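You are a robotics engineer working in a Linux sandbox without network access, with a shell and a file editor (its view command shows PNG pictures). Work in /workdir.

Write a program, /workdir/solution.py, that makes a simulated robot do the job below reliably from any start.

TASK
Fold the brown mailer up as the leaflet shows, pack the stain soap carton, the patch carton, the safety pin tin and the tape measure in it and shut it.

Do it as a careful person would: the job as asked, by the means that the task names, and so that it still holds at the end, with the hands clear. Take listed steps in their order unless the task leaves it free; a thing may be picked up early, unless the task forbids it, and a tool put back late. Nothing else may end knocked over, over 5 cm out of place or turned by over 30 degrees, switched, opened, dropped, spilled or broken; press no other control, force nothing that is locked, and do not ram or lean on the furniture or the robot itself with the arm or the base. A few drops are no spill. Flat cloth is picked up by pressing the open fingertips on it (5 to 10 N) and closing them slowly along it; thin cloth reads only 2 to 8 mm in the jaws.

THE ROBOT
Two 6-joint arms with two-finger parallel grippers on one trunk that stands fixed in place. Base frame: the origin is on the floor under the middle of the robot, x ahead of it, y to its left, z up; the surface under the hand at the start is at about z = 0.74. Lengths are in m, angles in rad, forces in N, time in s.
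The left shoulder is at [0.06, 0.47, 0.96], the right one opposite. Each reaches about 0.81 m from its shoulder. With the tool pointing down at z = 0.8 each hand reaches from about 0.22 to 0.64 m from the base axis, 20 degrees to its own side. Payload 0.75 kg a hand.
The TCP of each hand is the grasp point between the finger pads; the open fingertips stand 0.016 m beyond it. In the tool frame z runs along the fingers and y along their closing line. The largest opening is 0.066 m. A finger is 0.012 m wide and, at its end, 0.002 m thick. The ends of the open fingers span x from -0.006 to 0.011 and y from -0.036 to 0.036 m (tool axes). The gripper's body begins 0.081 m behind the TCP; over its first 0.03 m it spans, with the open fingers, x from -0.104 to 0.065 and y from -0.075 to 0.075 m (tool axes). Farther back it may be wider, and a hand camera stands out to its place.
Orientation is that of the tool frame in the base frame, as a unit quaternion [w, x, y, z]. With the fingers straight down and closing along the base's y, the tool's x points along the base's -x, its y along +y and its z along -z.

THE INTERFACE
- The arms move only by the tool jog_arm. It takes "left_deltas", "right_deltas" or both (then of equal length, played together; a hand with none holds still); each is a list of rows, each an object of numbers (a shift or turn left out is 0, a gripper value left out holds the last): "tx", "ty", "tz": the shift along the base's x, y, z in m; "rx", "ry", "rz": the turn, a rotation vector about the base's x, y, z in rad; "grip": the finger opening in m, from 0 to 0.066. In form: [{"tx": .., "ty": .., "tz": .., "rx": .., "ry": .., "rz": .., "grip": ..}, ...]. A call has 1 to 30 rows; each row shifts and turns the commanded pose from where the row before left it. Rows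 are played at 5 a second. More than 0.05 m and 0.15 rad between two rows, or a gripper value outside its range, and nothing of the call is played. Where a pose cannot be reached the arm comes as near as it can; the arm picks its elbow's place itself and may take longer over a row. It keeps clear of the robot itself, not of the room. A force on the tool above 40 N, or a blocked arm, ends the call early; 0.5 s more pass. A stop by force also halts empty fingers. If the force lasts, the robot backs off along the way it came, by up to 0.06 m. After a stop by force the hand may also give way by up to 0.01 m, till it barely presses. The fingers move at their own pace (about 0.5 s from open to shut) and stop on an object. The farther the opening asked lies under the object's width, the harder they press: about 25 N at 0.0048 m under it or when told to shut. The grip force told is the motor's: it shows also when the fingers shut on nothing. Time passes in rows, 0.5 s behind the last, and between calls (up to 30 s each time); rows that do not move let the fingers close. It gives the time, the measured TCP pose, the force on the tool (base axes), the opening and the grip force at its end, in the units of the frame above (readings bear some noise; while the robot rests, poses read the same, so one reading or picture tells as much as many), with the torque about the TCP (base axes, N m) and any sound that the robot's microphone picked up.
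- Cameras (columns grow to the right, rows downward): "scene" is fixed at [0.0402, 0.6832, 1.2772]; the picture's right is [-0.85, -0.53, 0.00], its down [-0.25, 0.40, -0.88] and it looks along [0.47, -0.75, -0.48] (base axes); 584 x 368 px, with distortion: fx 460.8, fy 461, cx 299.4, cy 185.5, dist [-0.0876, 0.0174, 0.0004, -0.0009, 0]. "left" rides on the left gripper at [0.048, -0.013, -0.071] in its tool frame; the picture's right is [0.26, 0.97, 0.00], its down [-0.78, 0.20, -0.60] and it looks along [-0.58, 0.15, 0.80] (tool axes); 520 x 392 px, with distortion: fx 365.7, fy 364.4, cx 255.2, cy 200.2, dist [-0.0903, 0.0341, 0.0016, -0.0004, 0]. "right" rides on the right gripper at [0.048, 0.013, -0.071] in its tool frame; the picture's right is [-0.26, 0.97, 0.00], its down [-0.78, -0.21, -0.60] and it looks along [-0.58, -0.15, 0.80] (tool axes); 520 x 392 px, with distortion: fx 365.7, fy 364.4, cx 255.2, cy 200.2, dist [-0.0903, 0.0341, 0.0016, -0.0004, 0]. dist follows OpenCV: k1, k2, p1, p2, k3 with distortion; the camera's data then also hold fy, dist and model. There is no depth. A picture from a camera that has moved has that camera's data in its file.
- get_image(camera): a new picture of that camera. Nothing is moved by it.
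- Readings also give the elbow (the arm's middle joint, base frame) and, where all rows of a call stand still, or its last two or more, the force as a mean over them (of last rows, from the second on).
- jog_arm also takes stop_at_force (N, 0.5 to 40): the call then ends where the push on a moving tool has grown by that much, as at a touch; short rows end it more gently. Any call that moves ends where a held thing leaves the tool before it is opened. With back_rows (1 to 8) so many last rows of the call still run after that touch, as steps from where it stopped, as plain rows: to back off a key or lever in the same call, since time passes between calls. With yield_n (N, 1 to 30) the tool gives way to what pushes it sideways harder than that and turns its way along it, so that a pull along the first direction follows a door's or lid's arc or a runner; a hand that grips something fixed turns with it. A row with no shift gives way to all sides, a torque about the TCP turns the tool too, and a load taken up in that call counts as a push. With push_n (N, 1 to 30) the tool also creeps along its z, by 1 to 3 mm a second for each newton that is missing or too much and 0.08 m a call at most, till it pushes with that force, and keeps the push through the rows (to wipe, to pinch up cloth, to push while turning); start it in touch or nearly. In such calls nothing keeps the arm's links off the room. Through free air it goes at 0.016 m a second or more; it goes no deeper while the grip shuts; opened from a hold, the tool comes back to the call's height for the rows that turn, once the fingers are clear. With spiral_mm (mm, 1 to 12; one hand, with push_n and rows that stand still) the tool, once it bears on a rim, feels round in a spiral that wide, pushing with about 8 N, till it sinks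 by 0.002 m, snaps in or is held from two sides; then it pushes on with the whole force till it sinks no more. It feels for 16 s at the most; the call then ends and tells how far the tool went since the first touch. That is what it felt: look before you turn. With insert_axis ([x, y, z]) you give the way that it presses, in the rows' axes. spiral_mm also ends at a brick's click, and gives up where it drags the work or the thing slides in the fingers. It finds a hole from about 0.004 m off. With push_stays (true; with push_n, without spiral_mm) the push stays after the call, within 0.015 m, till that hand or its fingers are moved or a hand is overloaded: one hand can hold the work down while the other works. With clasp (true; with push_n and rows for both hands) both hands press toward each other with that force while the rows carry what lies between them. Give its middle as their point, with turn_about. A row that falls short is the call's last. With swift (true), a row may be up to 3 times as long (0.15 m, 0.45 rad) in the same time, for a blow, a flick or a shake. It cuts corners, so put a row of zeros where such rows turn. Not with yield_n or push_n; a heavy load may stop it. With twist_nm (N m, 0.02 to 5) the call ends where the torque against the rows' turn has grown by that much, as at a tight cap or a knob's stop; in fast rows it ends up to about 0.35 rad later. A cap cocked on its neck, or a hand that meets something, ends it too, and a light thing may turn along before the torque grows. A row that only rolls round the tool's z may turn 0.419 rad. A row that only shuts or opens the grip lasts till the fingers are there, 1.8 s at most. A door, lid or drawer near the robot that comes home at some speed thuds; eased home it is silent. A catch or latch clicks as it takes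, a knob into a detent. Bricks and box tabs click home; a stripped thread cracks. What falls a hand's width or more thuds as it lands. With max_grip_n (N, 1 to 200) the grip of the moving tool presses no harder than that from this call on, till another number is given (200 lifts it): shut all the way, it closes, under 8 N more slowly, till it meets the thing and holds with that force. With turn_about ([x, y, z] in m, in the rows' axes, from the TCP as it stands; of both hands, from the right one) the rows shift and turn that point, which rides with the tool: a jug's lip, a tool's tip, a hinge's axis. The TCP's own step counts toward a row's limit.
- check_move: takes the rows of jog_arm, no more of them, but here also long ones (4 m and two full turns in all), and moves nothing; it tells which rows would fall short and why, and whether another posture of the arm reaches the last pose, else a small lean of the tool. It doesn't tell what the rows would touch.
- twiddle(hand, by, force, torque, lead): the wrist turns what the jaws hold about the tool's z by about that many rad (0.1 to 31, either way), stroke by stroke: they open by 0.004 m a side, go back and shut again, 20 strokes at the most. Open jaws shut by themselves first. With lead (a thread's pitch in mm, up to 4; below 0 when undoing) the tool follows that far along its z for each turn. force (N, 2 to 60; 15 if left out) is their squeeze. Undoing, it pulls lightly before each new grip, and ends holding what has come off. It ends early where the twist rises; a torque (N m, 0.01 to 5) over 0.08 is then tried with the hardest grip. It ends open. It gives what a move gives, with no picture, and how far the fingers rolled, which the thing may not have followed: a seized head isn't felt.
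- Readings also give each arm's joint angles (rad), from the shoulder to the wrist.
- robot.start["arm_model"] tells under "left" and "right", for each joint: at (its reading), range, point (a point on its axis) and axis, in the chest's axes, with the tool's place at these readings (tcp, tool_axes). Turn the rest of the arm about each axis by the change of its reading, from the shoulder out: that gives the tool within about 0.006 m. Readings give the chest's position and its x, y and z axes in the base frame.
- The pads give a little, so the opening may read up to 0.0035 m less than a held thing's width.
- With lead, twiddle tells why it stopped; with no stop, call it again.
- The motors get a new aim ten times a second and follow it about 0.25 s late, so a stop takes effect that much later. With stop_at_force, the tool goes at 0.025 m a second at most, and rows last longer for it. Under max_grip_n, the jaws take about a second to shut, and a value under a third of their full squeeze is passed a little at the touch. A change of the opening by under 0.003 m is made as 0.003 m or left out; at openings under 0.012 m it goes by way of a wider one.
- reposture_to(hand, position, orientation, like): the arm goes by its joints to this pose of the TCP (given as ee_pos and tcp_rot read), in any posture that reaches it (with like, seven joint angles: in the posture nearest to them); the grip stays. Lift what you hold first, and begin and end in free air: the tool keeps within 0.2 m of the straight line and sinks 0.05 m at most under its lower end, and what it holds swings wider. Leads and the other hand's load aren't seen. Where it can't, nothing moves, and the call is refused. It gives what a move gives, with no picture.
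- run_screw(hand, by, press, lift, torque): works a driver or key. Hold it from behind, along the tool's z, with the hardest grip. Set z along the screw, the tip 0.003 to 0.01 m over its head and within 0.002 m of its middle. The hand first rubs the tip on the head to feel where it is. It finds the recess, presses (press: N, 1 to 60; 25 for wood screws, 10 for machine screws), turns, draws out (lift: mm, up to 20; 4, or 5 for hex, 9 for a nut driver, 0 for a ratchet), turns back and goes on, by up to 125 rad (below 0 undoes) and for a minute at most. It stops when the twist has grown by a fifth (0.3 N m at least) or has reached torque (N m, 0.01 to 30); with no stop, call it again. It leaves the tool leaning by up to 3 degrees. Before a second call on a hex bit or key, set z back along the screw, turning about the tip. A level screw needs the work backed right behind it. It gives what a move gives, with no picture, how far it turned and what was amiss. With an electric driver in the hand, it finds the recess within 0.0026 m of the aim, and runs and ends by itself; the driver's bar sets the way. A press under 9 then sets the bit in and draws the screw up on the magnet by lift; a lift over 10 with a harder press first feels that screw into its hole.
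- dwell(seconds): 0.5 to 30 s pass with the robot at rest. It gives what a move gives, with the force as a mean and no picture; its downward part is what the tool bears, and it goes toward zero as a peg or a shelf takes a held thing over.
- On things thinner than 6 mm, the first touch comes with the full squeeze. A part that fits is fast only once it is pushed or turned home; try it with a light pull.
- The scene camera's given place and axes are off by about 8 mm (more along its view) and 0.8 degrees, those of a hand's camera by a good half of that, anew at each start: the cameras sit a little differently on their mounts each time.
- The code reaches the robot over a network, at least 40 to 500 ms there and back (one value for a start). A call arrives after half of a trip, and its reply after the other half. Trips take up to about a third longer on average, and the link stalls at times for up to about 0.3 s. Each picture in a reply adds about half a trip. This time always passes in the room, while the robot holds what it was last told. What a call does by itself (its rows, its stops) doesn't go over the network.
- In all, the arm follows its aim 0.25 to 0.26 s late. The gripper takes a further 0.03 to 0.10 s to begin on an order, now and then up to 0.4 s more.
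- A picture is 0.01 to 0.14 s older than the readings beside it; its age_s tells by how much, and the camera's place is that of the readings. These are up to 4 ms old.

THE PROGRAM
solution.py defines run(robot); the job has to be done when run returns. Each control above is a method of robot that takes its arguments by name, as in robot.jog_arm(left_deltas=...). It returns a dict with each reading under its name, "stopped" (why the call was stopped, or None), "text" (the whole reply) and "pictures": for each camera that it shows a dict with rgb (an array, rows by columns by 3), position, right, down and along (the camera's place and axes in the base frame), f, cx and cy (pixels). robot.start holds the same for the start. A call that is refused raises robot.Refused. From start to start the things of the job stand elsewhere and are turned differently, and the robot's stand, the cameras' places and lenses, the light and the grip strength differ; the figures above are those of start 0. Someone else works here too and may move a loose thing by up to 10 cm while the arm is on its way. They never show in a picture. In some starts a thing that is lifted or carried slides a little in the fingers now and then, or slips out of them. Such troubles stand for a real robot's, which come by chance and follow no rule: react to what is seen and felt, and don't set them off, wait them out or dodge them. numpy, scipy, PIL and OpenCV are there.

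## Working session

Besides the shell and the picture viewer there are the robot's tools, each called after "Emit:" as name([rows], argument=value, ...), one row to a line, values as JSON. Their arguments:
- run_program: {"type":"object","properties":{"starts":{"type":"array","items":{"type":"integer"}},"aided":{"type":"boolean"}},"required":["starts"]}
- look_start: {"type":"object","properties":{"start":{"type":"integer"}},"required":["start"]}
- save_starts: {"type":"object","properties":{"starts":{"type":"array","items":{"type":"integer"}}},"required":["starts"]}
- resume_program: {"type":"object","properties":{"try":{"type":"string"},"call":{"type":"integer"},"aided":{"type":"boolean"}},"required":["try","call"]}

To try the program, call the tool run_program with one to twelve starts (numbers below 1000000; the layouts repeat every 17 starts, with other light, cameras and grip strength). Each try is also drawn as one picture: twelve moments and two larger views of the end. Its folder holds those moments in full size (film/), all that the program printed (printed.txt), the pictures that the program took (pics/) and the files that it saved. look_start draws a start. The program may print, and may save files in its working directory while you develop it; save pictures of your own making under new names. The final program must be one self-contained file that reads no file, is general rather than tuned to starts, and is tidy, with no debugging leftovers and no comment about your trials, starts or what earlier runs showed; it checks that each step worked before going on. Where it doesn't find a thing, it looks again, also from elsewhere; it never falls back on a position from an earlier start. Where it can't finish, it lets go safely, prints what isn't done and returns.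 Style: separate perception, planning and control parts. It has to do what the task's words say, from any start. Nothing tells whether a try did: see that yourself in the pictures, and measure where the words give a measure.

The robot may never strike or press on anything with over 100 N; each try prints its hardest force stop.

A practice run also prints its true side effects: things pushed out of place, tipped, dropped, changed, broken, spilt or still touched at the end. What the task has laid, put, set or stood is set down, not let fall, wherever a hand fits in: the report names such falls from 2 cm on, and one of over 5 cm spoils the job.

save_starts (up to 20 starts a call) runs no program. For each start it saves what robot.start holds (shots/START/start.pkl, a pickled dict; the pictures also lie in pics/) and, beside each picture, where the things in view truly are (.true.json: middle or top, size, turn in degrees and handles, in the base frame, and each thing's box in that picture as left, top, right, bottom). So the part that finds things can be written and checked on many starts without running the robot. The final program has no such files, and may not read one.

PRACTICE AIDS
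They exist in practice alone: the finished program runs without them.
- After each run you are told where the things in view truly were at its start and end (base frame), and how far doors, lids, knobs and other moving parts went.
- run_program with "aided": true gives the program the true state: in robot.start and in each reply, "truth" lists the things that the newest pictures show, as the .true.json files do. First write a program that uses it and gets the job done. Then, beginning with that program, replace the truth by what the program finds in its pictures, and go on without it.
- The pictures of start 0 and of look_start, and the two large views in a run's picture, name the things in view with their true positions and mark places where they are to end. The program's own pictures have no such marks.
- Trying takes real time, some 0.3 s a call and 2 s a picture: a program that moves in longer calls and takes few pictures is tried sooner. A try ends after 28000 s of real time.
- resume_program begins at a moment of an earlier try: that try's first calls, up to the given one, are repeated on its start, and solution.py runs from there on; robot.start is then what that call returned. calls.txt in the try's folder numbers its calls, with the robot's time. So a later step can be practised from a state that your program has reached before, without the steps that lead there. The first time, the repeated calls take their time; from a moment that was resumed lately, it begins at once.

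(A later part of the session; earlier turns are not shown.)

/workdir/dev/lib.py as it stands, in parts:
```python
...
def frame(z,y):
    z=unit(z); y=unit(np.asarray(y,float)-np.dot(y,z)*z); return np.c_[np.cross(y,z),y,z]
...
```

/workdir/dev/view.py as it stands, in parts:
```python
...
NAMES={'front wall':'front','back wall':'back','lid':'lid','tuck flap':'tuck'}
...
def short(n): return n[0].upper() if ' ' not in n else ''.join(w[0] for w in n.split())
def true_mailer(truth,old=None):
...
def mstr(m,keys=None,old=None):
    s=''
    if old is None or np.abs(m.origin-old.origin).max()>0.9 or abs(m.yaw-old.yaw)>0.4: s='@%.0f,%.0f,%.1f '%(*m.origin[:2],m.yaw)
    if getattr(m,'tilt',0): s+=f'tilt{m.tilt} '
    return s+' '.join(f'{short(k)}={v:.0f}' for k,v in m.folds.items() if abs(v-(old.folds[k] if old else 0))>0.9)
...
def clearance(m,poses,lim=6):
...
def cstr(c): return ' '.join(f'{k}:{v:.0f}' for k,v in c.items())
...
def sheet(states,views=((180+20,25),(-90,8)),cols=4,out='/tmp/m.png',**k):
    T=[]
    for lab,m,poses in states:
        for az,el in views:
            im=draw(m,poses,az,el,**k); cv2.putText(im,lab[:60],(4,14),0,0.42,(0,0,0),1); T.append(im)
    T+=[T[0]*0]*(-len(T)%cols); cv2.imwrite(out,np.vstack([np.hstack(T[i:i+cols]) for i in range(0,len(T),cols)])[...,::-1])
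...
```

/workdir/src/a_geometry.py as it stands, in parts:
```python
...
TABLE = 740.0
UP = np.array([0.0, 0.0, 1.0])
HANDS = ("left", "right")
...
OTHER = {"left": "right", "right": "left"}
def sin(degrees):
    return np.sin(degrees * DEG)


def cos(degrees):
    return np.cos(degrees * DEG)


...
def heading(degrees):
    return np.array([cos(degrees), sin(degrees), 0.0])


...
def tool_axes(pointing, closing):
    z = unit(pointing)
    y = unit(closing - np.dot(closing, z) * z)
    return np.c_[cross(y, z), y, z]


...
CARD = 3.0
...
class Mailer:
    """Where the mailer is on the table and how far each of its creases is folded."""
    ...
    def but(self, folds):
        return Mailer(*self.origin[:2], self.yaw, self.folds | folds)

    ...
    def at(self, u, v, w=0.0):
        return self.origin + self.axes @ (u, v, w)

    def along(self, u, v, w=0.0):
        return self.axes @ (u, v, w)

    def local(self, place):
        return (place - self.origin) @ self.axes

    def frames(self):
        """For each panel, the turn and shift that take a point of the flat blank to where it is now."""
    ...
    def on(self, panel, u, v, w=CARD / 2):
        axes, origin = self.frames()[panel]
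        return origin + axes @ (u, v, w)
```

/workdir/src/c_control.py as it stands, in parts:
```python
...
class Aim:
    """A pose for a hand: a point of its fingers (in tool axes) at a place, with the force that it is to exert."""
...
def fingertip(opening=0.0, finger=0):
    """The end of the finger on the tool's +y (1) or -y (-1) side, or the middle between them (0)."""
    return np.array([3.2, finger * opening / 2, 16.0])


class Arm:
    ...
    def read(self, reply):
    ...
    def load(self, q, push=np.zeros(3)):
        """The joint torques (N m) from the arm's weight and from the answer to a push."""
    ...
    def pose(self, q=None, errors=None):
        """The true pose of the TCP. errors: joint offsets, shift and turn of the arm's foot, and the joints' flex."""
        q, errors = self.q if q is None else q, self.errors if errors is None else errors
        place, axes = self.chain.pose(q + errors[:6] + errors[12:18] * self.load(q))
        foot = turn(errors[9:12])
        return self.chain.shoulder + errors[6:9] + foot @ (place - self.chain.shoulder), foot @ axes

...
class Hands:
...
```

View /tmp/m.png

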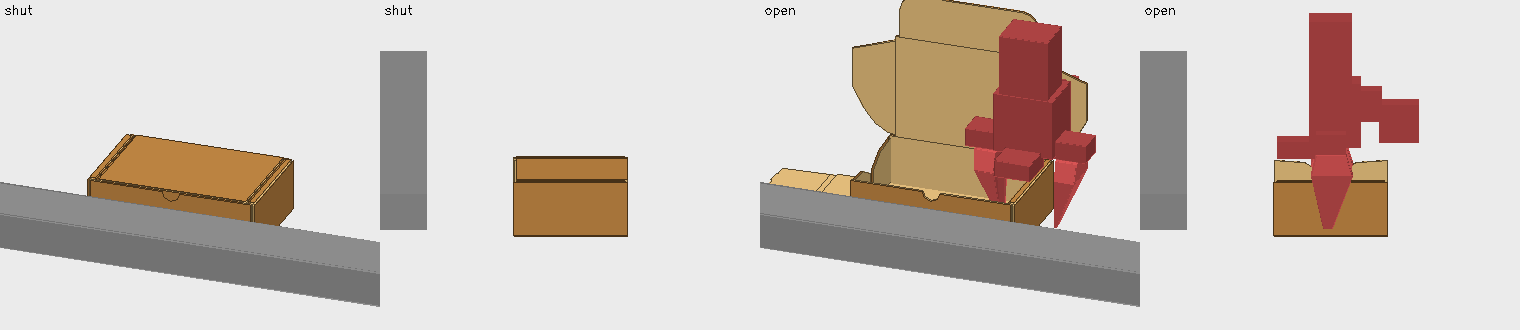

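```bash
cd /workdir; cat > dev/rig.py <<'E'
import sys; sys.path[:0]=['/workdir/src','/workdir/dev']
from view import *
import copy,traceback
def errors0(start=0):
    X=pickle.load(open(f'/workdir/dev/X_{start}.pkl','rb'))
    return {h:np.r_[x['off'],x['bt']*1e3,x['br'],x['flex']] for h,x in X.items()}
class Dry:
    def __init__(s): s.start=pickle.load(open('/workdir/shots/0/start.pkl','rb')); s.time=0
    def jog_arm(s,**k):
        s.time+=0.9+0.2*max(len(v) for n,v in k.items() if 'deltas' in n); r={'text':'','stopped':None,'time':s.time}
        for h,a in s.job.hands.arms.items():
            p,R=a.chain.pose(a.goal); q=a.goal; x,y,z,w=Rotation.from_matrix(R).as_quat(); g=[w_['grip'] for w_ in k.get(h+'_deltas',[]) if 'grip' in w_]
            r.update({h+'_ee_pos':p/1e3,h+'_tcp_rot':[w,x,y,z],h+'_joint angles':[q[0],q[1],0,*q[2:]],h+'_wrist_force':-a.push,h+'_opening':g[-1] if g else a.opening/1e3,h+'_grasp_force':0})
        return r
    def get_image(s,camera): return {}
class Rig:
    """logging proxy for the robot"""
    def __init__(s,robot):
        s.robot=robot; s.start=robot.start; s.Refused=getattr(robot,'Refused',Exception); s.log=[{}]; s.true=None; s.marks={}; s.dry=isinstance(robot,Dry); s.shown=None; s.quiet=False; s.pending=None; s.time=0; s.items={}
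    def bind(s,job,run=None,mark=None,start=0):
        s.job=job; s.robot.job=job if s.dry else None
        if start is not None:
            for h,e in errors0(start).items(): job.hands[h].errors=e
        if run:
            s.log=load(run); s.marks=s.log[0]['marks']; n,state,s.true=s.marks[mark]; s.log=s.log[:n+1]
            for k,v in copy.deepcopy(state).items():
                if k=='arms':
                    for h,a in v.items(): job.hands[h].__dict__.update(a)
                elif k=='eyes': job.eyes.__dict__.update(v)
                else: setattr(job,k,v)
            s.shown=s.true
        s.take(s.start)
    def take(s,r):
        if 'truth' in r:
            s.true=true_mailer(r['truth'],s.true)
            for t in r['truth']:
                if 'mailer' not in t['name']: s.items[t['name']]=t
    def mark(s,name):
        s.flush(); j=s.job; state={k:v for k,v in j.__dict__.items() if k not in('hands','robot','eyes','rig') and not callable(v)}; state['arms']={h:a.__dict__ for h,a in j.hands.arms.items()}
        if hasattr(j,'eyes'): state['eyes']={k:v for k,v in j.eyes.__dict__.items() if k not in('hands','robot') and not callable(v)}
        s.marks[name]=(len(s.log)-1,copy.deepcopy(state),s.true); print(f'== {name}: call {len(s.log)-1} t={s.time:.0f}',mstr(s.true) if s.true else '')
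    def flush(s):
        if s.pending is None: return
        r,k,goals,where=s.pending; s.pending=None; m=s.job.mailer if s.dry or s.true is None else s.true; e=s.log[-1]; out=[]
        for h,a in s.job.hands.arms.items(): a.read(r)
        e.update(mailer=copy.deepcopy(m),poses={h:(*a.pose(),a.opening) for h,a in s.job.hands.arms.items()},time=r['time'],text=r['text'],items=dict(s.items))
        if m is None: return
        for h,a in s.job.hands.arms.items():
            if h+'_deltas' in k:
                p,R=a.pose(); g=a.pose(goals[h])[0]; f=lambda v:','.join('%.0f'%x for x in v)
                out.append(f'{h[0].upper()} {f(m.local(p+R@fingertip()))}'+('' if s.dry else f' e{f((p-g)@m.axes)} F{f(a.force@m.axes)}')+(f' o{a.opening:.0f}' if any('grip' in w for w in k[h+'_deltas']) else ''))
        snd=[l for l in r['text'].split('\n') if 'sound' in l or 'click' in l]
        if not s.quiet or r['stopped']: print(len(s.log)-1,where,' | '.join(out),'|',mstr(m,old=s.shown),cstr(clearance(m,e['poses'],2)) if s.clear else '',*snd,(r['stopped'] or '')[:90]); s.shown=copy.deepcopy(m)
    clear=False
    def jog_arm(s,**k):
        s.flush(); r=s.robot.jog_arm(**k); s.log.append({}); s.take(r); s.time=r['time']
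        fr=[f.name for f in traceback.extract_stack() if f.name not in('move','jog_arm')][-1]
        s.pending=(r,k,{h:a.goal.copy() for h,a in s.job.hands.arms.items()},fr[:10]); s.flush(); return r
    def get_image(s,camera):
        r=s.robot.get_image(camera=camera); s.take(r); s.log.append(dict(s.log[-1],picture=r.get('pictures',{}).get(camera),camera=camera,q={h:a.q.copy() for h,a in s.job.hands.arms.items()},belief=copy.deepcopy(getattr(s.job,'mailer',None)))); return r
    def save(s):
        s.flush(); s.log[0]={'marks':s.marks}; pickle.dump(s.log,open('/tmp/dry.pkl' if s.dry else 'log.pkl','wb'))
def aided(robot,Job,script,run=None,mark=None,clear=False):
    rig=Rig(robot); job=Job(rig); rig.clear=clear or rig.dry
    if rig.dry and not run: rig.true=Mailer(346.2,-150.9,-13.88)
    rig.bind(job,run,mark); job.rig=rig
    if not run: job.mailer=copy.deepcopy(rig.true)
    def look(*a,**k):
        if not rig.dry: job.mailer=copy.deepcopy(rig.true)
    job.look=look
    try: script(job,rig)
    except Exception: print(traceback.format_exc()[-900:])
    finally: rig.save()
E
cat > dev/dry.py <<'E'
import sys; sys.path[:0]=['/workdir','/workdir/dev']
from rig import *
import solution
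solution.run(Dry())
if len(sys.argv)>1:
    L=pickle.load(open('/tmp/dry.pkl','rb')); views=eval(sys.argv[2]) if len(sys.argv)>2 else((200,30),(-80,10))
    sheet([(f'{i}',L[i]['mailer'],L[i]['poses']) for i in map(int,sys.argv[1].split(','))],views,cols=4,size=(380,320),scale=0.7)
E
cat > src/d_skills.py <<'E'
from c_control import *

OPEN = 66.0


class Skills:
    """Moves of the hands that are told in the mailer's frame."""

    def __init__(self, robot):
        self.robot, self.hands = robot, Hands(robot)
        self.mailer, self.holds = None, {}

    def move(self, aims, **options):
        return self.hands.move(aims, **options)

    def tool(self, lean, toward, closing=None):
        """Tool axes that point down, leaning toward a heading in the mailer's frame."""
        yaw = self.mailer.yaw
        closing = toward + 90 if closing is None else closing
        return tool_axes(sin(lean) * heading(yaw + toward) - cos(lean) * UP, heading(yaw + closing))

    def lean_to_reach(self, hand, place, toward, least):
        """The smallest lean with which the arm is not stretched out at the place."""
        for lean in range(least, 60):
            wrist = place - 216 * self.tool(lean, toward)[:, 2]
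            if np.linalg.norm(wrist - self.hands[hand].chain.shoulder) < 578:
                break
        return lean

    def rise(self, hand, height, grip=None):
        """The aim straight above the hand, with its fingertips at a height over the table."""
        place, axes = self.hands[hand].pose(self.hands[hand].goal)
        place = place + axes @ fingertip()
        return Aim(np.r_[place[:2], max(place[2], TABLE + height)], axes, fingertip(), grip)

    # ----- holding the mailer down

    def hold_way(self, hand, u, v, toward, lean=0, opening=50, over=90):
        """The way to a spot just over the place where two fingertips are to hold the mailer down."""
        place = self.mailer.at(u, v, CARD)
        axes = self.tool(self.lean_to_reach(hand, place, toward, lean), toward)
        self.holds[hand] = place, axes
        return [Aim(place - over / -axes[2, 2] * axes[:, 2], axes, fingertip(), opening, by_joints=True),
                Aim(place + 14 * UP, axes, fingertip(), pace=30)]

    def pressing(self, hand, force=15, push=np.zeros(3), pace=8):
        place, axes = self.holds[hand]
        return Aim(place, axes, fingertip(), push=push - force * UP, pace=pace)

    def press_way(self, hand, force=15):
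        return [self.pressing(hand, 0), self.pressing(hand, force)]

    def unhold_way(self, hand, height=90):
        place, axes = self.holds.pop(hand)
        return [Aim(place + 10 * UP, axes, fingertip(), pace=10), Aim(place - height / -axes[2, 2] * axes[:, 2], axes, fingertip())]

    def drag_way(self, hand, x, y, yaw, force=12):
        """The way along which the holding hand slides the mailer to a new place."""
        start, (place, axes) = self.mailer, self.holds[hand]
        self.mailer = Mailer(x, y, yaw, start.folds)
        self.holds[hand] = self.mailer.at(*start.local(place)), self.mailer.axes @ start.axes.T @ axes
        shift = self.holds[hand][0] - place
        return [self.pressing(hand, force, 0.35 * force * shift / max(np.linalg.norm(shift), 5), pace=15),
                self.pressing(hand, force)]

    # ----- getting a flat flap off the table

    def pry(self, hand, panel, crease, edge, toward, angle, lean=15, gap=6):
        """Plants a fingertip beside a flat flap, has the other hand slide the flap's edge against it,
        and carries the edge up by friction, far enough for the crease to keep it off the table."""
        holder, arm = OTHER[hand], self.hands[hand]
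        axes, tip, inward = self.tool(lean, toward, toward), fingertip(OPEN, -1), heading(self.mailer.yaw + toward)
        spot = self.mailer.on(panel, *edge, 0) - gap * inward
        spot[2] = TABLE
        self.move({hand: [Aim(spot + 60 * UP, axes, tip, OPEN, by_joints=True), Aim(spot + 12 * UP, axes, tip, pace=25)]}, free=[hand])
        self.move({hand: [Aim(spot, axes, tip, pace=4), Aim(spot, axes, tip, push=-2 * UP)]}, wait=0.2)
        gap = (self.mailer.on(panel, *edge, 0) - arm.where(tip)) @ inward
        place, hold_axes = self.holds[holder]
        self.holds[holder] = place - (gap + 2) * inward, hold_axes
        self.move({holder: [self.pressing(holder, 16, -11 * inward, pace=3)]}, wait=0.2)
        self.mailer.origin -= (gap + 1) * inward
        way = []
        for fold in (0, *np.linspace(3, angle, 8)):
            state = self.mailer.but({crease: fold})
            bearing_down = state.frames()[panel][0] @ self.mailer.axes.T @ inward
            way.append(Aim(state.on(panel, *edge, 0.5) + 2 * bearing_down, axes, tip, pace=3 if fold < 4 else 8,
                           push=bearing_down * (10, 10, 7) - (2 * UP if fold == 0 else 0)))
        self.move({hand: way})
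        self.holds[holder] = self.holds[holder][0] + 2 * inward, hold_axes
        self.move({hand: [Aim(state.on(panel, *edge, 0.5) - 18 * bearing_down, axes, tip, pace=10)], holder: [self.pressing(holder)]})
        self.mailer.folds[crease] = 0.55 * (angle - 9.5)
E
cat > src/e_steps.py <<'E'
from d_skills import *


class Job(Skills):
    lane = -200

    def place_blank(self):
        self.move({"right": self.hold_way("right", 20, 0, -self.mailer.yaw / 2, opening=OPEN) + self.press_way("right", 12)})
        self.move({"right": self.drag_way("right", 305, self.lane, 0)})
        self.move({"right": self.unhold_way("right")}, free=["right"])
        self.look()

    def wing_fork(self, fold, depth=14, opening=OPEN, slant=None):
        """The right hand's aim with the right wing between its fingers, for a fold of the back wall."""
        state = self.mailer.but({"back": fold})
        lid = fold + state.folds["lid"]
        edge = state.on("right wing", 210, -147, 0)
        slant = 32 * abs(cos(lid)) if slant is None else slant
        axes = tool_axes(self.mailer.along(0, cos(slant), -sin(slant)), state.frames()["lid"][0][:, 2])
        return Aim(edge, axes, fingertip(opening, -1) - (0, 1, depth), opening)

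    def raise_lid(self):
        self.move({"left": self.hold_way("left", -10, 55, -48, opening=OPEN) + self.press_way("left"),
                   "right": [Aim(self.mailer.at(245, -120, 90), self.tool(15, 145, 145), fingertip(OPEN, -1), by_joints=True)]})
        self.pry("right", "right wing", "lid", (248, -109), 147, 33)
        self.look()

    def crease_back_wall(self):
        away = self.wing_fork(0, -30)
        away.by_joints = True
        self.move({"right": [Aim(self.mailer.at(255, -165, 80), self.tool(20, 130, 130), fingertip(OPEN, -1)), away, self.wing_fork(-2, -8)]}, free=["right"])
        self.move({"right": [self.wing_fork(-1.5, 10), self.wing_fork(3, 16)] + [self.wing_fork(fold, 18) for fold in range(10, 66, 11)]}, pace=20, wait=2)
        self.mailer.folds["back"] = 35
        self.move({"right": [self.wing_fork(fold, 18) for fold in (50, 32)]}, pace=30)
        self.look()
        fork = self.wing_fork(32, 18)
        before = self.mailer
        way = self.drag_way("left", 385, self.lane, 0)
        fork = self.wing_fork(32, 18)
        fork.pace = 15
        self.move({"left": way, "right": [fork]})
        self.move({"left": self.unhold_way("left", 60) + self.hold_way("left", 0, 213, -90, 25, OPEN, 60) + self.press_way("left")})
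        self.look()

    def overfold_back_wall(self):
        def fork(fold):
            return self.wing_fork(fold, 22, np.interp(fold, (50, 90), (OPEN, 20)))
        self.mailer.folds["lid"] += 6
        for part in ((45, 60, 75, 90), (105, 120, 135), (145, 153)):
            self.move({"right": [fork(fold) for fold in part]}, pace=25, wait=4 * (part[-1] > 150))
            self.mailer.folds["back"] = part[-1]
        self.move({"right": [fork(fold) for fold in (135, 120, 105)] + [self.wing_fork(96, 22, 40), self.wing_fork(96, -25, 40)]}, pace=30)
        self.mailer.folds["back"] = 90
        self.look()
E
cat > solution.py <<'E'
import sys; sys.path[:0]=['/workdir/src','/workdir/dev']
from rig import *
from e_steps import Job
def script(j,rig):
    import lib
    p,R=lib.look('right',np.array([0.33,-0.17,1.25]),np.array([0.43,-0.17,0.74]),[0,1,0])
    j.move({'right':[Aim(p*1e3,R,by_joints=True)],'left':[Aim(np.array([300,200,900.]),j.tool(20,-40),by_joints=True)]},free=HANDS)
    rig.get_image('right'); print(len(rig.robot.get_image(camera='scene').get('truth',[])) if 0 else '',sorted(short(NAMES[t]) for t in NAMES if 0))
    j.look(); j.place_blank(); rig.mark('placed')
    j.raise_lid(); rig.mark('pried')
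    j.crease_back_wall(); rig.mark('creased')
    j.overfold_back_wall(); rig.mark('back')
def run(robot): aided(robot,Job,script)
E
python3 dev/dry.py 8,11,13,18,20,22 "((200,30),(-80,10))"
```

```text
y_joints=True)]},free=HANDS)
    ~~~~~~^^^^^^^^^^^^^^^^^^^^^^^^^^^^^^^^^^^^^^^^^^^^^^^^^^^^^^^^^^^^^^^^^^^^^^^^^^^^^^^^^^^^^^^^^^^^^^^^^^^^^^^^^^^^^^^^^^^^^^^^^
  File "/workdir/src/d_skills.py", line 14, in move
    return self.hands.move(aims, **options)
           ~~~~~~~~~~~~~~~^^^^^^^^^^^^^^^^^
  File "/workdir/src/c_control.py", line 132, in move
    rows = {hand: self.arms[hand].rows(way, pace) for hand, way in aims.items()}
                  ~~~~~~~~~~~~~~~~~~~~^^^^^^^^^^^
  File "/workdir/src/c_control.py", line 89, in rows
    first, last, push = self.goal, self.readings_for(aim.place, aim.axes), self.push
                                   ~~~~~~~~~~~~~~~~~^^^^^^^^^^^^^^^^^^^^^
  File "/workdir/src/c_control.py", line 81, in readings_for
    raise Trouble(f"the {self.hand} hand cannot reach {np.round(place)}")
c_control.Trouble: the right hand cannot reach [ 344. -171. 1164.]
Traceback (most recent call last):
  File "/workdir/dev/dry.py", line 7, in <module>
    sheet([(f'{i}',L[i]['mailer'],L[i]['poses']) for i in map(int,sys.argv[1].split(','))],views,cols=4,size=(380,320),scale=0.7)
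                   ~^^^
IndexError: list index out of range
```

```bash
cd /workdir && ls . src dev runs && cat solution.py && wc -l src/* dev/*.py
```

```text
.:
dev
pics
runs
shots
solution.py
src
start0

dev:
X_0.pkl
__pycache__
beam.py
blank.py
bundle.py
cal_0.pkl
calfit.py
calfit2.py
calfit3.py
ctl.py
dry.py
ex.py
fing.py
geo.py
grip.py
ident.py
ident2.py
kin.py
lib.py
mont.py
proj0.py
rect.py
rect2.py
rig.py
tips.py
true_poses.npy
view.py

runs:
002_start0
003_start0
004_start0
005_start0
006_start0
007_start0
008_start0
009_start0
010_start0
011_start0
012_start0
013_start0
014_start0
015_start0
016_start0
017_start0

src:
a_geometry.py
c_control.py
d_skills.py
e_steps.py
import sys; sys.path[:0]=['/workdir/src','/workdir/dev']
from rig import *
from e_steps import Job
def script(j,rig):
    import lib
    p,R=lib.look('right',np.array([0.33,-0.17,1.25]),np.array([0.43,-0.17,0.74]),[0,1,0])
    j.move({'right':[Aim(p*1e3,R,by_joints=True)],'left':[Aim(np.array([300,200,900.]),j.tool(20,-40),by_joints=True)]},free=HANDS)
    rig.get_image('right'); print(len(rig.robot.get_image(camera='scene').get('truth',[])) if 0 else '',sorted(short(NAMES[t]) for t in NAMES if 0))
    j.look(); j.place_blank(); rig.mark('placed')
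    j.raise_lid(); rig.mark('pried')
    j.crease_back_wall(); rig.mark('creased')
    j.overfold_back_wall(); rig.mark('back')
def run(robot): aided(robot,Job,script)
  178 src/a_geometry.py
  147 src/c_control.py
   91 src/d_skills.py
   54 src/e_steps.py
   18 dev/beam.py
   66 dev/blank.py
   19 dev/bundle.py
   31 dev/calfit.py
   24 dev/calfit2.py
   37 dev/calfit3.py
   92 dev/ctl.py
    7 dev/dry.py
    9 dev/ex.py
   42 dev/fing.py
   35 dev/geo.py
   25 dev/grip.py
   18 dev/ident.py
   15 dev/ident2.py
   23 dev/kin.py
  119 dev/lib.py
   14 dev/mont.py
   21 dev/proj0.py
   16 dev/rect.py
   24 dev/rect2.py
   73 dev/rig.py
   19 dev/tips.py
   96 dev/view.py
 1313 total
```

```bash
cd /workdir && cat src/a_geometry.py src/c_control.py
```

```text
"""Folds the brown mailer, packs the four goods into it and shuts it."""
import cv2
import numpy as np
from scipy.spatial.transform import Rotation

# =====================================================================================================
# Geometry: the arms and the mailer. Lengths are in mm, the mailer's angles in degrees.
# =====================================================================================================

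DEG = np.pi / 180
TABLE = 740.0
UP = np.array([0.0, 0.0, 1.0])
HANDS = ("left", "right")
SIDE = {"left": 1, "right": -1}
OTHER = {"left": "right", "right": "left"}


def sin(degrees):
    return np.sin(degrees * DEG)


def cos(degrees):
    return np.cos(degrees * DEG)


def unit(vector):
    vector = np.asarray(vector, float)
    return vector / np.linalg.norm(vector)


def cross(a, b):
    return np.array([a[1] * b[2] - a[2] * b[1], a[2] * b[0] - a[0] * b[2], a[0] * b[1] - a[1] * b[0]])


def turn(vector):
    """The rotation matrix of a rotation vector (rad)."""
    return cv2.Rodrigues(np.asarray(vector, float))[0]


def turn_of(matrix):
    return Rotation.from_matrix(matrix).as_rotvec()


def heading(degrees):
    return np.array([cos(degrees), sin(degrees), 0.0])


def bearing(vector):
    return np.arctan2(vector[1], vector[0]) / DEG


def tool_axes(pointing, closing):
    z = unit(pointing)
    y = unit(closing - np.dot(closing, z) * z)
    return np.c_[cross(y, z), y, z]


class Chain:
    """Kinematics of one arm."""
    UPPER, FORE, HAND = np.array([59.55, 0.0, 300.0]), 300.0, 199.7
    RANGE = np.array([[-3.05, 3.05], [-1.81, 1.22], [0.04, 3.10], [-3.05, 3.05], [-1.83, 2.19], [-3.05, 3.05]])
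    FLANGE = np.array([[0.0, 0, 1], [0, 1, 0], [-1, 0, 0]])

    def __init__(self, hand):
        self.sign = -SIDE[hand]
        self.shoulder = np.array([60.0, 470.0 * SIDE[hand], 960.0])

    def links(self, q):
        """The TCP, the tool's axes, and each joint's axis and a point on it."""
        s = self.sign
        waist = turn([0, 0, s * q[0]])
        elbow = self.shoulder + waist @ turn([0, q[1], 0]) @ self.UPPER
        fore = waist @ turn([0, q[1] + q[2] - np.pi / 2, 0])
        wrist = elbow + self.FORE * fore[:, 0]
        rolled = fore @ turn([s * q[3], 0, 0])
        bent = rolled @ turn([0, q[4], 0])
        axes = np.array([s * UP, waist[:, 1], waist[:, 1], s * fore[:, 0], rolled[:, 1], s * bent[:, 0]])
        points = np.array([self.shoulder, self.shoulder, elbow, wrist, wrist, wrist])
        return wrist + self.HAND * bent[:, 0], bent @ turn([s * q[5], 0, 0]) @ self.FLANGE, axes, points

    def pose(self, q):
        return self.links(q)[:2]

    def joints(self, place, axes):
        """The joint angles for a pose, or None where it is out of reach."""
        wrist = place - self.HAND * axes[:, 2] - self.shoulder
        upper, offset = np.linalg.norm(self.UPPER), np.arctan2(self.UPPER[0], self.UPPER[2])
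        bend = (wrist @ wrist - upper ** 2 - self.FORE ** 2) / (2 * upper * self.FORE)
        if abs(bend) > 1:
            return None
        bend, waist = np.arccos(bend), np.arctan2(wrist[1], wrist[0])
        lift = np.arctan2(np.hypot(*wrist[:2]), wrist[2])
        lift -= np.arctan2(self.FORE * np.sin(bend), upper + self.FORE * np.cos(bend))
        m = (turn([0, 0, waist]) @ turn([0, lift + bend - np.pi / 2, 0])).T @ axes @ self.FLANGE.T
        q = np.array([self.sign * waist, lift - offset, bend + offset, self.sign * np.arctan2(m[1, 0], -m[2, 0]),
                      np.arccos(np.clip(m[0, 0], -1, 1)), self.sign * np.arctan2(m[0, 1], m[0, 2])])
        return q if np.all((q > self.RANGE[:, 0]) & (q < self.RANGE[:, 1])) else None


CARD = 3.0
WALL_U, WALL_HEIGHT = 66.5, 62.8
LID_U, TUCK_U = 129.3, 259.3
EAR_V, OUTER_V, TOP_V, INNER_V, WING_V = 100.0, 103.3, 166.3, 173.1, 92.0


def mailer_panels():
    """name: (parent, a point of the crease, the crease's axis, the outline), all in the flat blank's frame:
    u towards the lid, v to the left, w up. Parents come before their children."""
    def both(half):
        return half + [(u, -v) for u, v in half[::-1]]

    panels = {
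        "base": (None, (0, 0), (0, 0), both([(-WALL_U, OUTER_V), (WALL_U, OUTER_V)])),
        "front": ("base", (-WALL_U, 0), (0, 1),
                  both([(-118.3, 0.1), (-121.5, 7.8), (-LID_U, 11), (-LID_U, EAR_V), (-WALL_U, EAR_V)])),
        "back": ("base", (WALL_U, 0), (0, -1), both([(WALL_U, EAR_V), (LID_U, EAR_V)])),
        "lid": ("back", (LID_U, 0), (0, -1), both([(LID_U, WING_V), (TUCK_U, WING_V)])),
        "tuck": ("lid", (TUCK_U, 0), (0, -1),
                 both([(TUCK_U, 87.3), (294.8, 87.3), (304.9, 84.4), (312.6, 76.5), (315.3, 66.5)])),
    }
    ear = [(69, EAR_V), (69, 158), (71, 160.8), (111, 160.8), (124.4, 136.3), (127, EAR_V)]
    tabs = [(u, v) for a, b in ((-45, -24), (24, 45)) for u, v in ((a, 232.4), (a + 1, 234.2), (b - 1, 234.2), (b, 232.4))]
    flaps = {
        "front ear": ("front", EAR_V, [(-u, v) for u, v in ear[::-1]]),
        "back ear": ("back", EAR_V, ear),
        "outer": ("base", OUTER_V, [(-67, OUTER_V), (-67, TOP_V), (67, TOP_V), (67, OUTER_V)]),
        "top": ("{} outer", TOP_V, [(-63.3, TOP_V), (-63, INNER_V), (63, INNER_V), (63.3, TOP_V)]),
        "inner": ("{} top", INNER_V, [(-63, INNER_V), (-60.3, 232.4), *tabs, (60.3, 232.4), (63, INNER_V)]),
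        "wing": ("lid", WING_V, [(131.7, WING_V), (133.1, 102.7), (141.2, 115.5), (150.9, 124.4), (161.2, 132.4),
                                 (186.6, 147), (235.3, 147), (253.7, WING_V)]),
    }
    for side, s in SIDE.items():
        for name, (parent, crease, outline) in flaps.items():
            panels[f"{side} {name}"] = (parent.format(side), (0, s * crease), (s, 0), [(u, s * v) for u, v in outline[::s]])
    return {name: (parent, np.array([*point, CARD / 2]), np.array([*axis, 0.0]), np.array(outline, float))
            for name, (parent, point, axis, outline) in panels.items()}


PANELS = mailer_panels()
CREASES = list(PANELS)[1:]


class Mailer:
    """Where the mailer is on the table and how far each of its creases is folded."""

    def __init__(self, x, y, yaw, folds=None):
        self.origin, self.yaw = np.array([x, y, TABLE], float), float(yaw)
        self.folds = {name: 0.0 for name in CREASES} | (folds or {})

    def but(self, folds):
        return Mailer(*self.origin[:2], self.yaw, self.folds | folds)

    @property
    def axes(self):
        return turn(UP * self.yaw * DEG)

    def at(self, u, v, w=0.0):
        return self.origin + self.axes @ (u, v, w)

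    def along(self, u, v, w=0.0):
        return self.axes @ (u, v, w)

    def local(self, place):
        return (place - self.origin) @ self.axes

    def frames(self):
        """For each panel, the turn and shift that take a point of the flat blank to where it is now."""
        frames = {"base": (self.axes, self.origin)}
        for name in CREASES:
            parent, point, axis, _ = PANELS[name]
            axes, origin = frames[parent]
            folded = axes @ turn(axis * self.folds[name] * DEG)
            frames[name] = (folded, origin + axes @ point - folded @ point)
        return frames

    def on(self, panel, u, v, w=CARD / 2):
        axes, origin = self.frames()[panel]
        return origin + axes @ (u, v, w)
from a_geometry import *


# =====================================================================================================
# Control: soft, sagging joints are steered by a model of their give and friction.
# =====================================================================================================

class Trouble(Exception):
    """A step could not be done."""


class Aim:
    """A pose for a hand: a point of its fingers (in tool axes) at a place, with the force that it is to exert."""

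    def __init__(self, place, axes, tip=(0, 0, 0), grip=None, push=(0, 0, 0), pace=None, by_joints=False):
        self.place, self.axes = place - axes @ tip, axes
        self.grip, self.push, self.pace, self.by_joints = grip, np.asarray(push, float), pace, by_joints


def fingertip(opening=0.0, finger=0):
    """The end of the finger on the tool's +y (1) or -y (-1) side, or the middle between them (0)."""
    return np.array([3.2, finger * opening / 2, 16.0])


class Arm:
    GIVE = np.array([0.0027, 0.0027, 0.0033, 0.0135, 0.0072, 0.0135])
    FRICTION = np.array([0.0051, 0.0012, 0.004, 0.0022, 0.002, 0.005])
    FRICTION_PER_LOAD = np.array([0, 0.0015, 0.0008, 0.0015, 0.0015, 0])

    def __init__(self, hand, reply):
        self.hand, self.chain = hand, Chain(hand)
        self.errors = np.zeros(18)
        self.read(reply)
        self.anchor()

    def read(self, reply):
        w, x, y, z = reply[self.hand + "_tcp_rot"]
        self.q = np.array(reply[self.hand + "_joint angles"])[[0, 1, 3, 4, 5, 6]]
        solved = self.chain.joints(1000 * np.array(reply[self.hand + "_ee_pos"]), Rotation.from_quat([x, y, z, w]).as_matrix())
        if solved is not None and np.abs(solved - self.q).max() < 0.01:
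            self.q = (self.q + solved) / 2
        self.force = np.array(reply.get(self.hand + "_mean force", reply[self.hand + "_wrist_force"]))
        self.opening = 1000 * reply[self.hand + "_opening"]

    def anchor(self):
        """Starts afresh from the measured pose, as the robot does after a stop."""
        self.slip, self.goal, self.push, self.settled = np.zeros(6), self.q.copy(), np.zeros(3), 0
        self.command = self.chain.pose(self.servo(self.q))

    def load(self, q, push=np.zeros(3)):
        """The joint torques (N m) from the arm's weight and from the answer to a push."""
        place, tool, axes, points = self.chain.links(q)
        shoulder, elbow, wrist = points[0], points[2], points[3]
        masses = ((0.79, shoulder + 0.69 * (elbow - shoulder), 2), (0.32, elbow + 0.35 * (wrist - elbow), 3),
                  (0.41, elbow + 0.84 * (wrist - elbow), 4), (0.12, wrist + 46 * tool[:, 2], 5),
                  (0.6, wrist + 110 * tool[:, 2] - 15 * tool[:, 0], 6))
        moments = np.cross(place - points, -push)
        for mass, centre, joints in masses:
            moments[:joints, :2] += 9.81 * mass * (centre - points[:joints])[:, 1::-1] * (-1, 1)
        return (moments * axes).sum(1) / 1000

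    def servo(self, q, push=np.zeros(3)):
        load = self.load(q, push)
        return q - self.GIVE * load + self.slip * (self.FRICTION + self.FRICTION_PER_LOAD * np.abs(load))

    def pose(self, q=None, errors=None):
        """The true pose of the TCP. errors: joint offsets, shift and turn of the arm's foot, and the joints' flex."""
        q, errors = self.q if q is None else q, self.errors if errors is None else errors
        place, axes = self.chain.pose(q + errors[:6] + errors[12:18] * self.load(q))
        foot = turn(errors[9:12])
        return self.chain.shoulder + errors[6:9] + foot @ (place - self.chain.shoulder), foot @ axes

    def where(self, tip):
        place, axes = self.pose()
        return place + axes @ tip

    def readings_for(self, place, axes):
        foot = turn(self.errors[9:12])
        q = self.chain.joints(self.chain.shoulder + (place - self.errors[6:9] - self.chain.shoulder) @ foot, foot.T @ axes)
        if q is None:
            raise Trouble(f"the {self.hand} hand cannot reach {np.round(place)}")
        q = q - self.errors[:6]
        return q - self.errors[12:18] * self.load(q)

    def rows(self, aims, pace, twist=0.14):
        """The rows of jog_arm that lead through the aims, at pace mm and twist rad a row at most."""
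        rows = []
        for aim in aims:
            first, last, push = self.goal, self.readings_for(aim.place, aim.axes), self.push
            place, axes = self.pose(first)
            shift, swing = aim.place - place, turn_of(aim.axes @ axes.T)
            count = max(np.linalg.norm(shift) / (aim.pace or pace), np.linalg.norm(swing) / twist,
                        np.linalg.norm(aim.push - push) / 6, aim.by_joints * np.abs(last - first).max() / twist, 1)
            count = int(np.ceil(count - 0.02))
            for share in np.arange(1, count + 1) / count:
                if aim.by_joints:
                    q = first + share * (last - first)
                else:
                    q = self.readings_for(place + share * shift, turn(share * swing) @ axes)
                self.slip = np.clip(self.slip + (q - self.goal) / 0.002, -1, 1)
                self.goal, self.push = q, push + share * (aim.push - push)
                rows += self.rows_to(*self.chain.pose(self.servo(q, self.push)), aim.grip)
        return rows

    def rows_to(self, place, axes, grip):
        step = np.r_[(place - self.command[0]) / 1000, turn_of(axes @ self.command[1].T)]
        count = int(max(np.linalg.norm(step[:3]) / 0.0495, np.linalg.norm(step[3:]) / 0.149)) + 1
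        row = dict(zip(("tx", "ty", "tz", "rx", "ry", "rz"), (step / count).tolist()))
        if grip is not None:
            row["grip"] = float(grip) / 1000
        self.command = place, axes
        return [row] * count

    def settle(self):
        """In free air the readings tell where the robot's commanded pose really is."""
        self.settled += 1
        gain = max(1 / self.settled, 0.3)
        (place, axes), (seen_place, seen_axes) = self.command, self.chain.pose(self.servo(self.q))
        self.command = place + gain * (seen_place - place), axes @ turn(gain * turn_of(axes.T @ seen_axes))


class Hands:
    def __init__(self, robot):
        self.robot = robot
        self.arms = {hand: Arm(hand, robot.start) for hand in HANDS}

    def __getitem__(self, hand):
        return self.arms[hand]

    def move(self, aims, pace=45, wait=0.0, free=(), **options):
        """Leads each hand in aims through its list. free names the hands that end in free air."""
        rows = {hand: self.arms[hand].rows(way, pace) for hand, way in aims.items()}
        length = max(map(len, rows.values())) + round(5 * wait)
        rows = {hand: some + [{"tx": 0.0}] * (length - len(some)) for hand, some in rows.items()}
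        heard = ""
        for first in range(0, length, 30):
            reply = self.robot.jog_arm(**{hand + "_deltas": some[first:first + 30] for hand, some in rows.items()}, **options)
            heard += reply["text"]
            for arm in self.arms.values():
                arm.read(reply)
            if reply["stopped"]:
                for arm in self.arms.values():
                    arm.anchor()
                raise Trouble(reply["stopped"])
        for hand in free:
            self.arms[hand].settle()
        return heard
```

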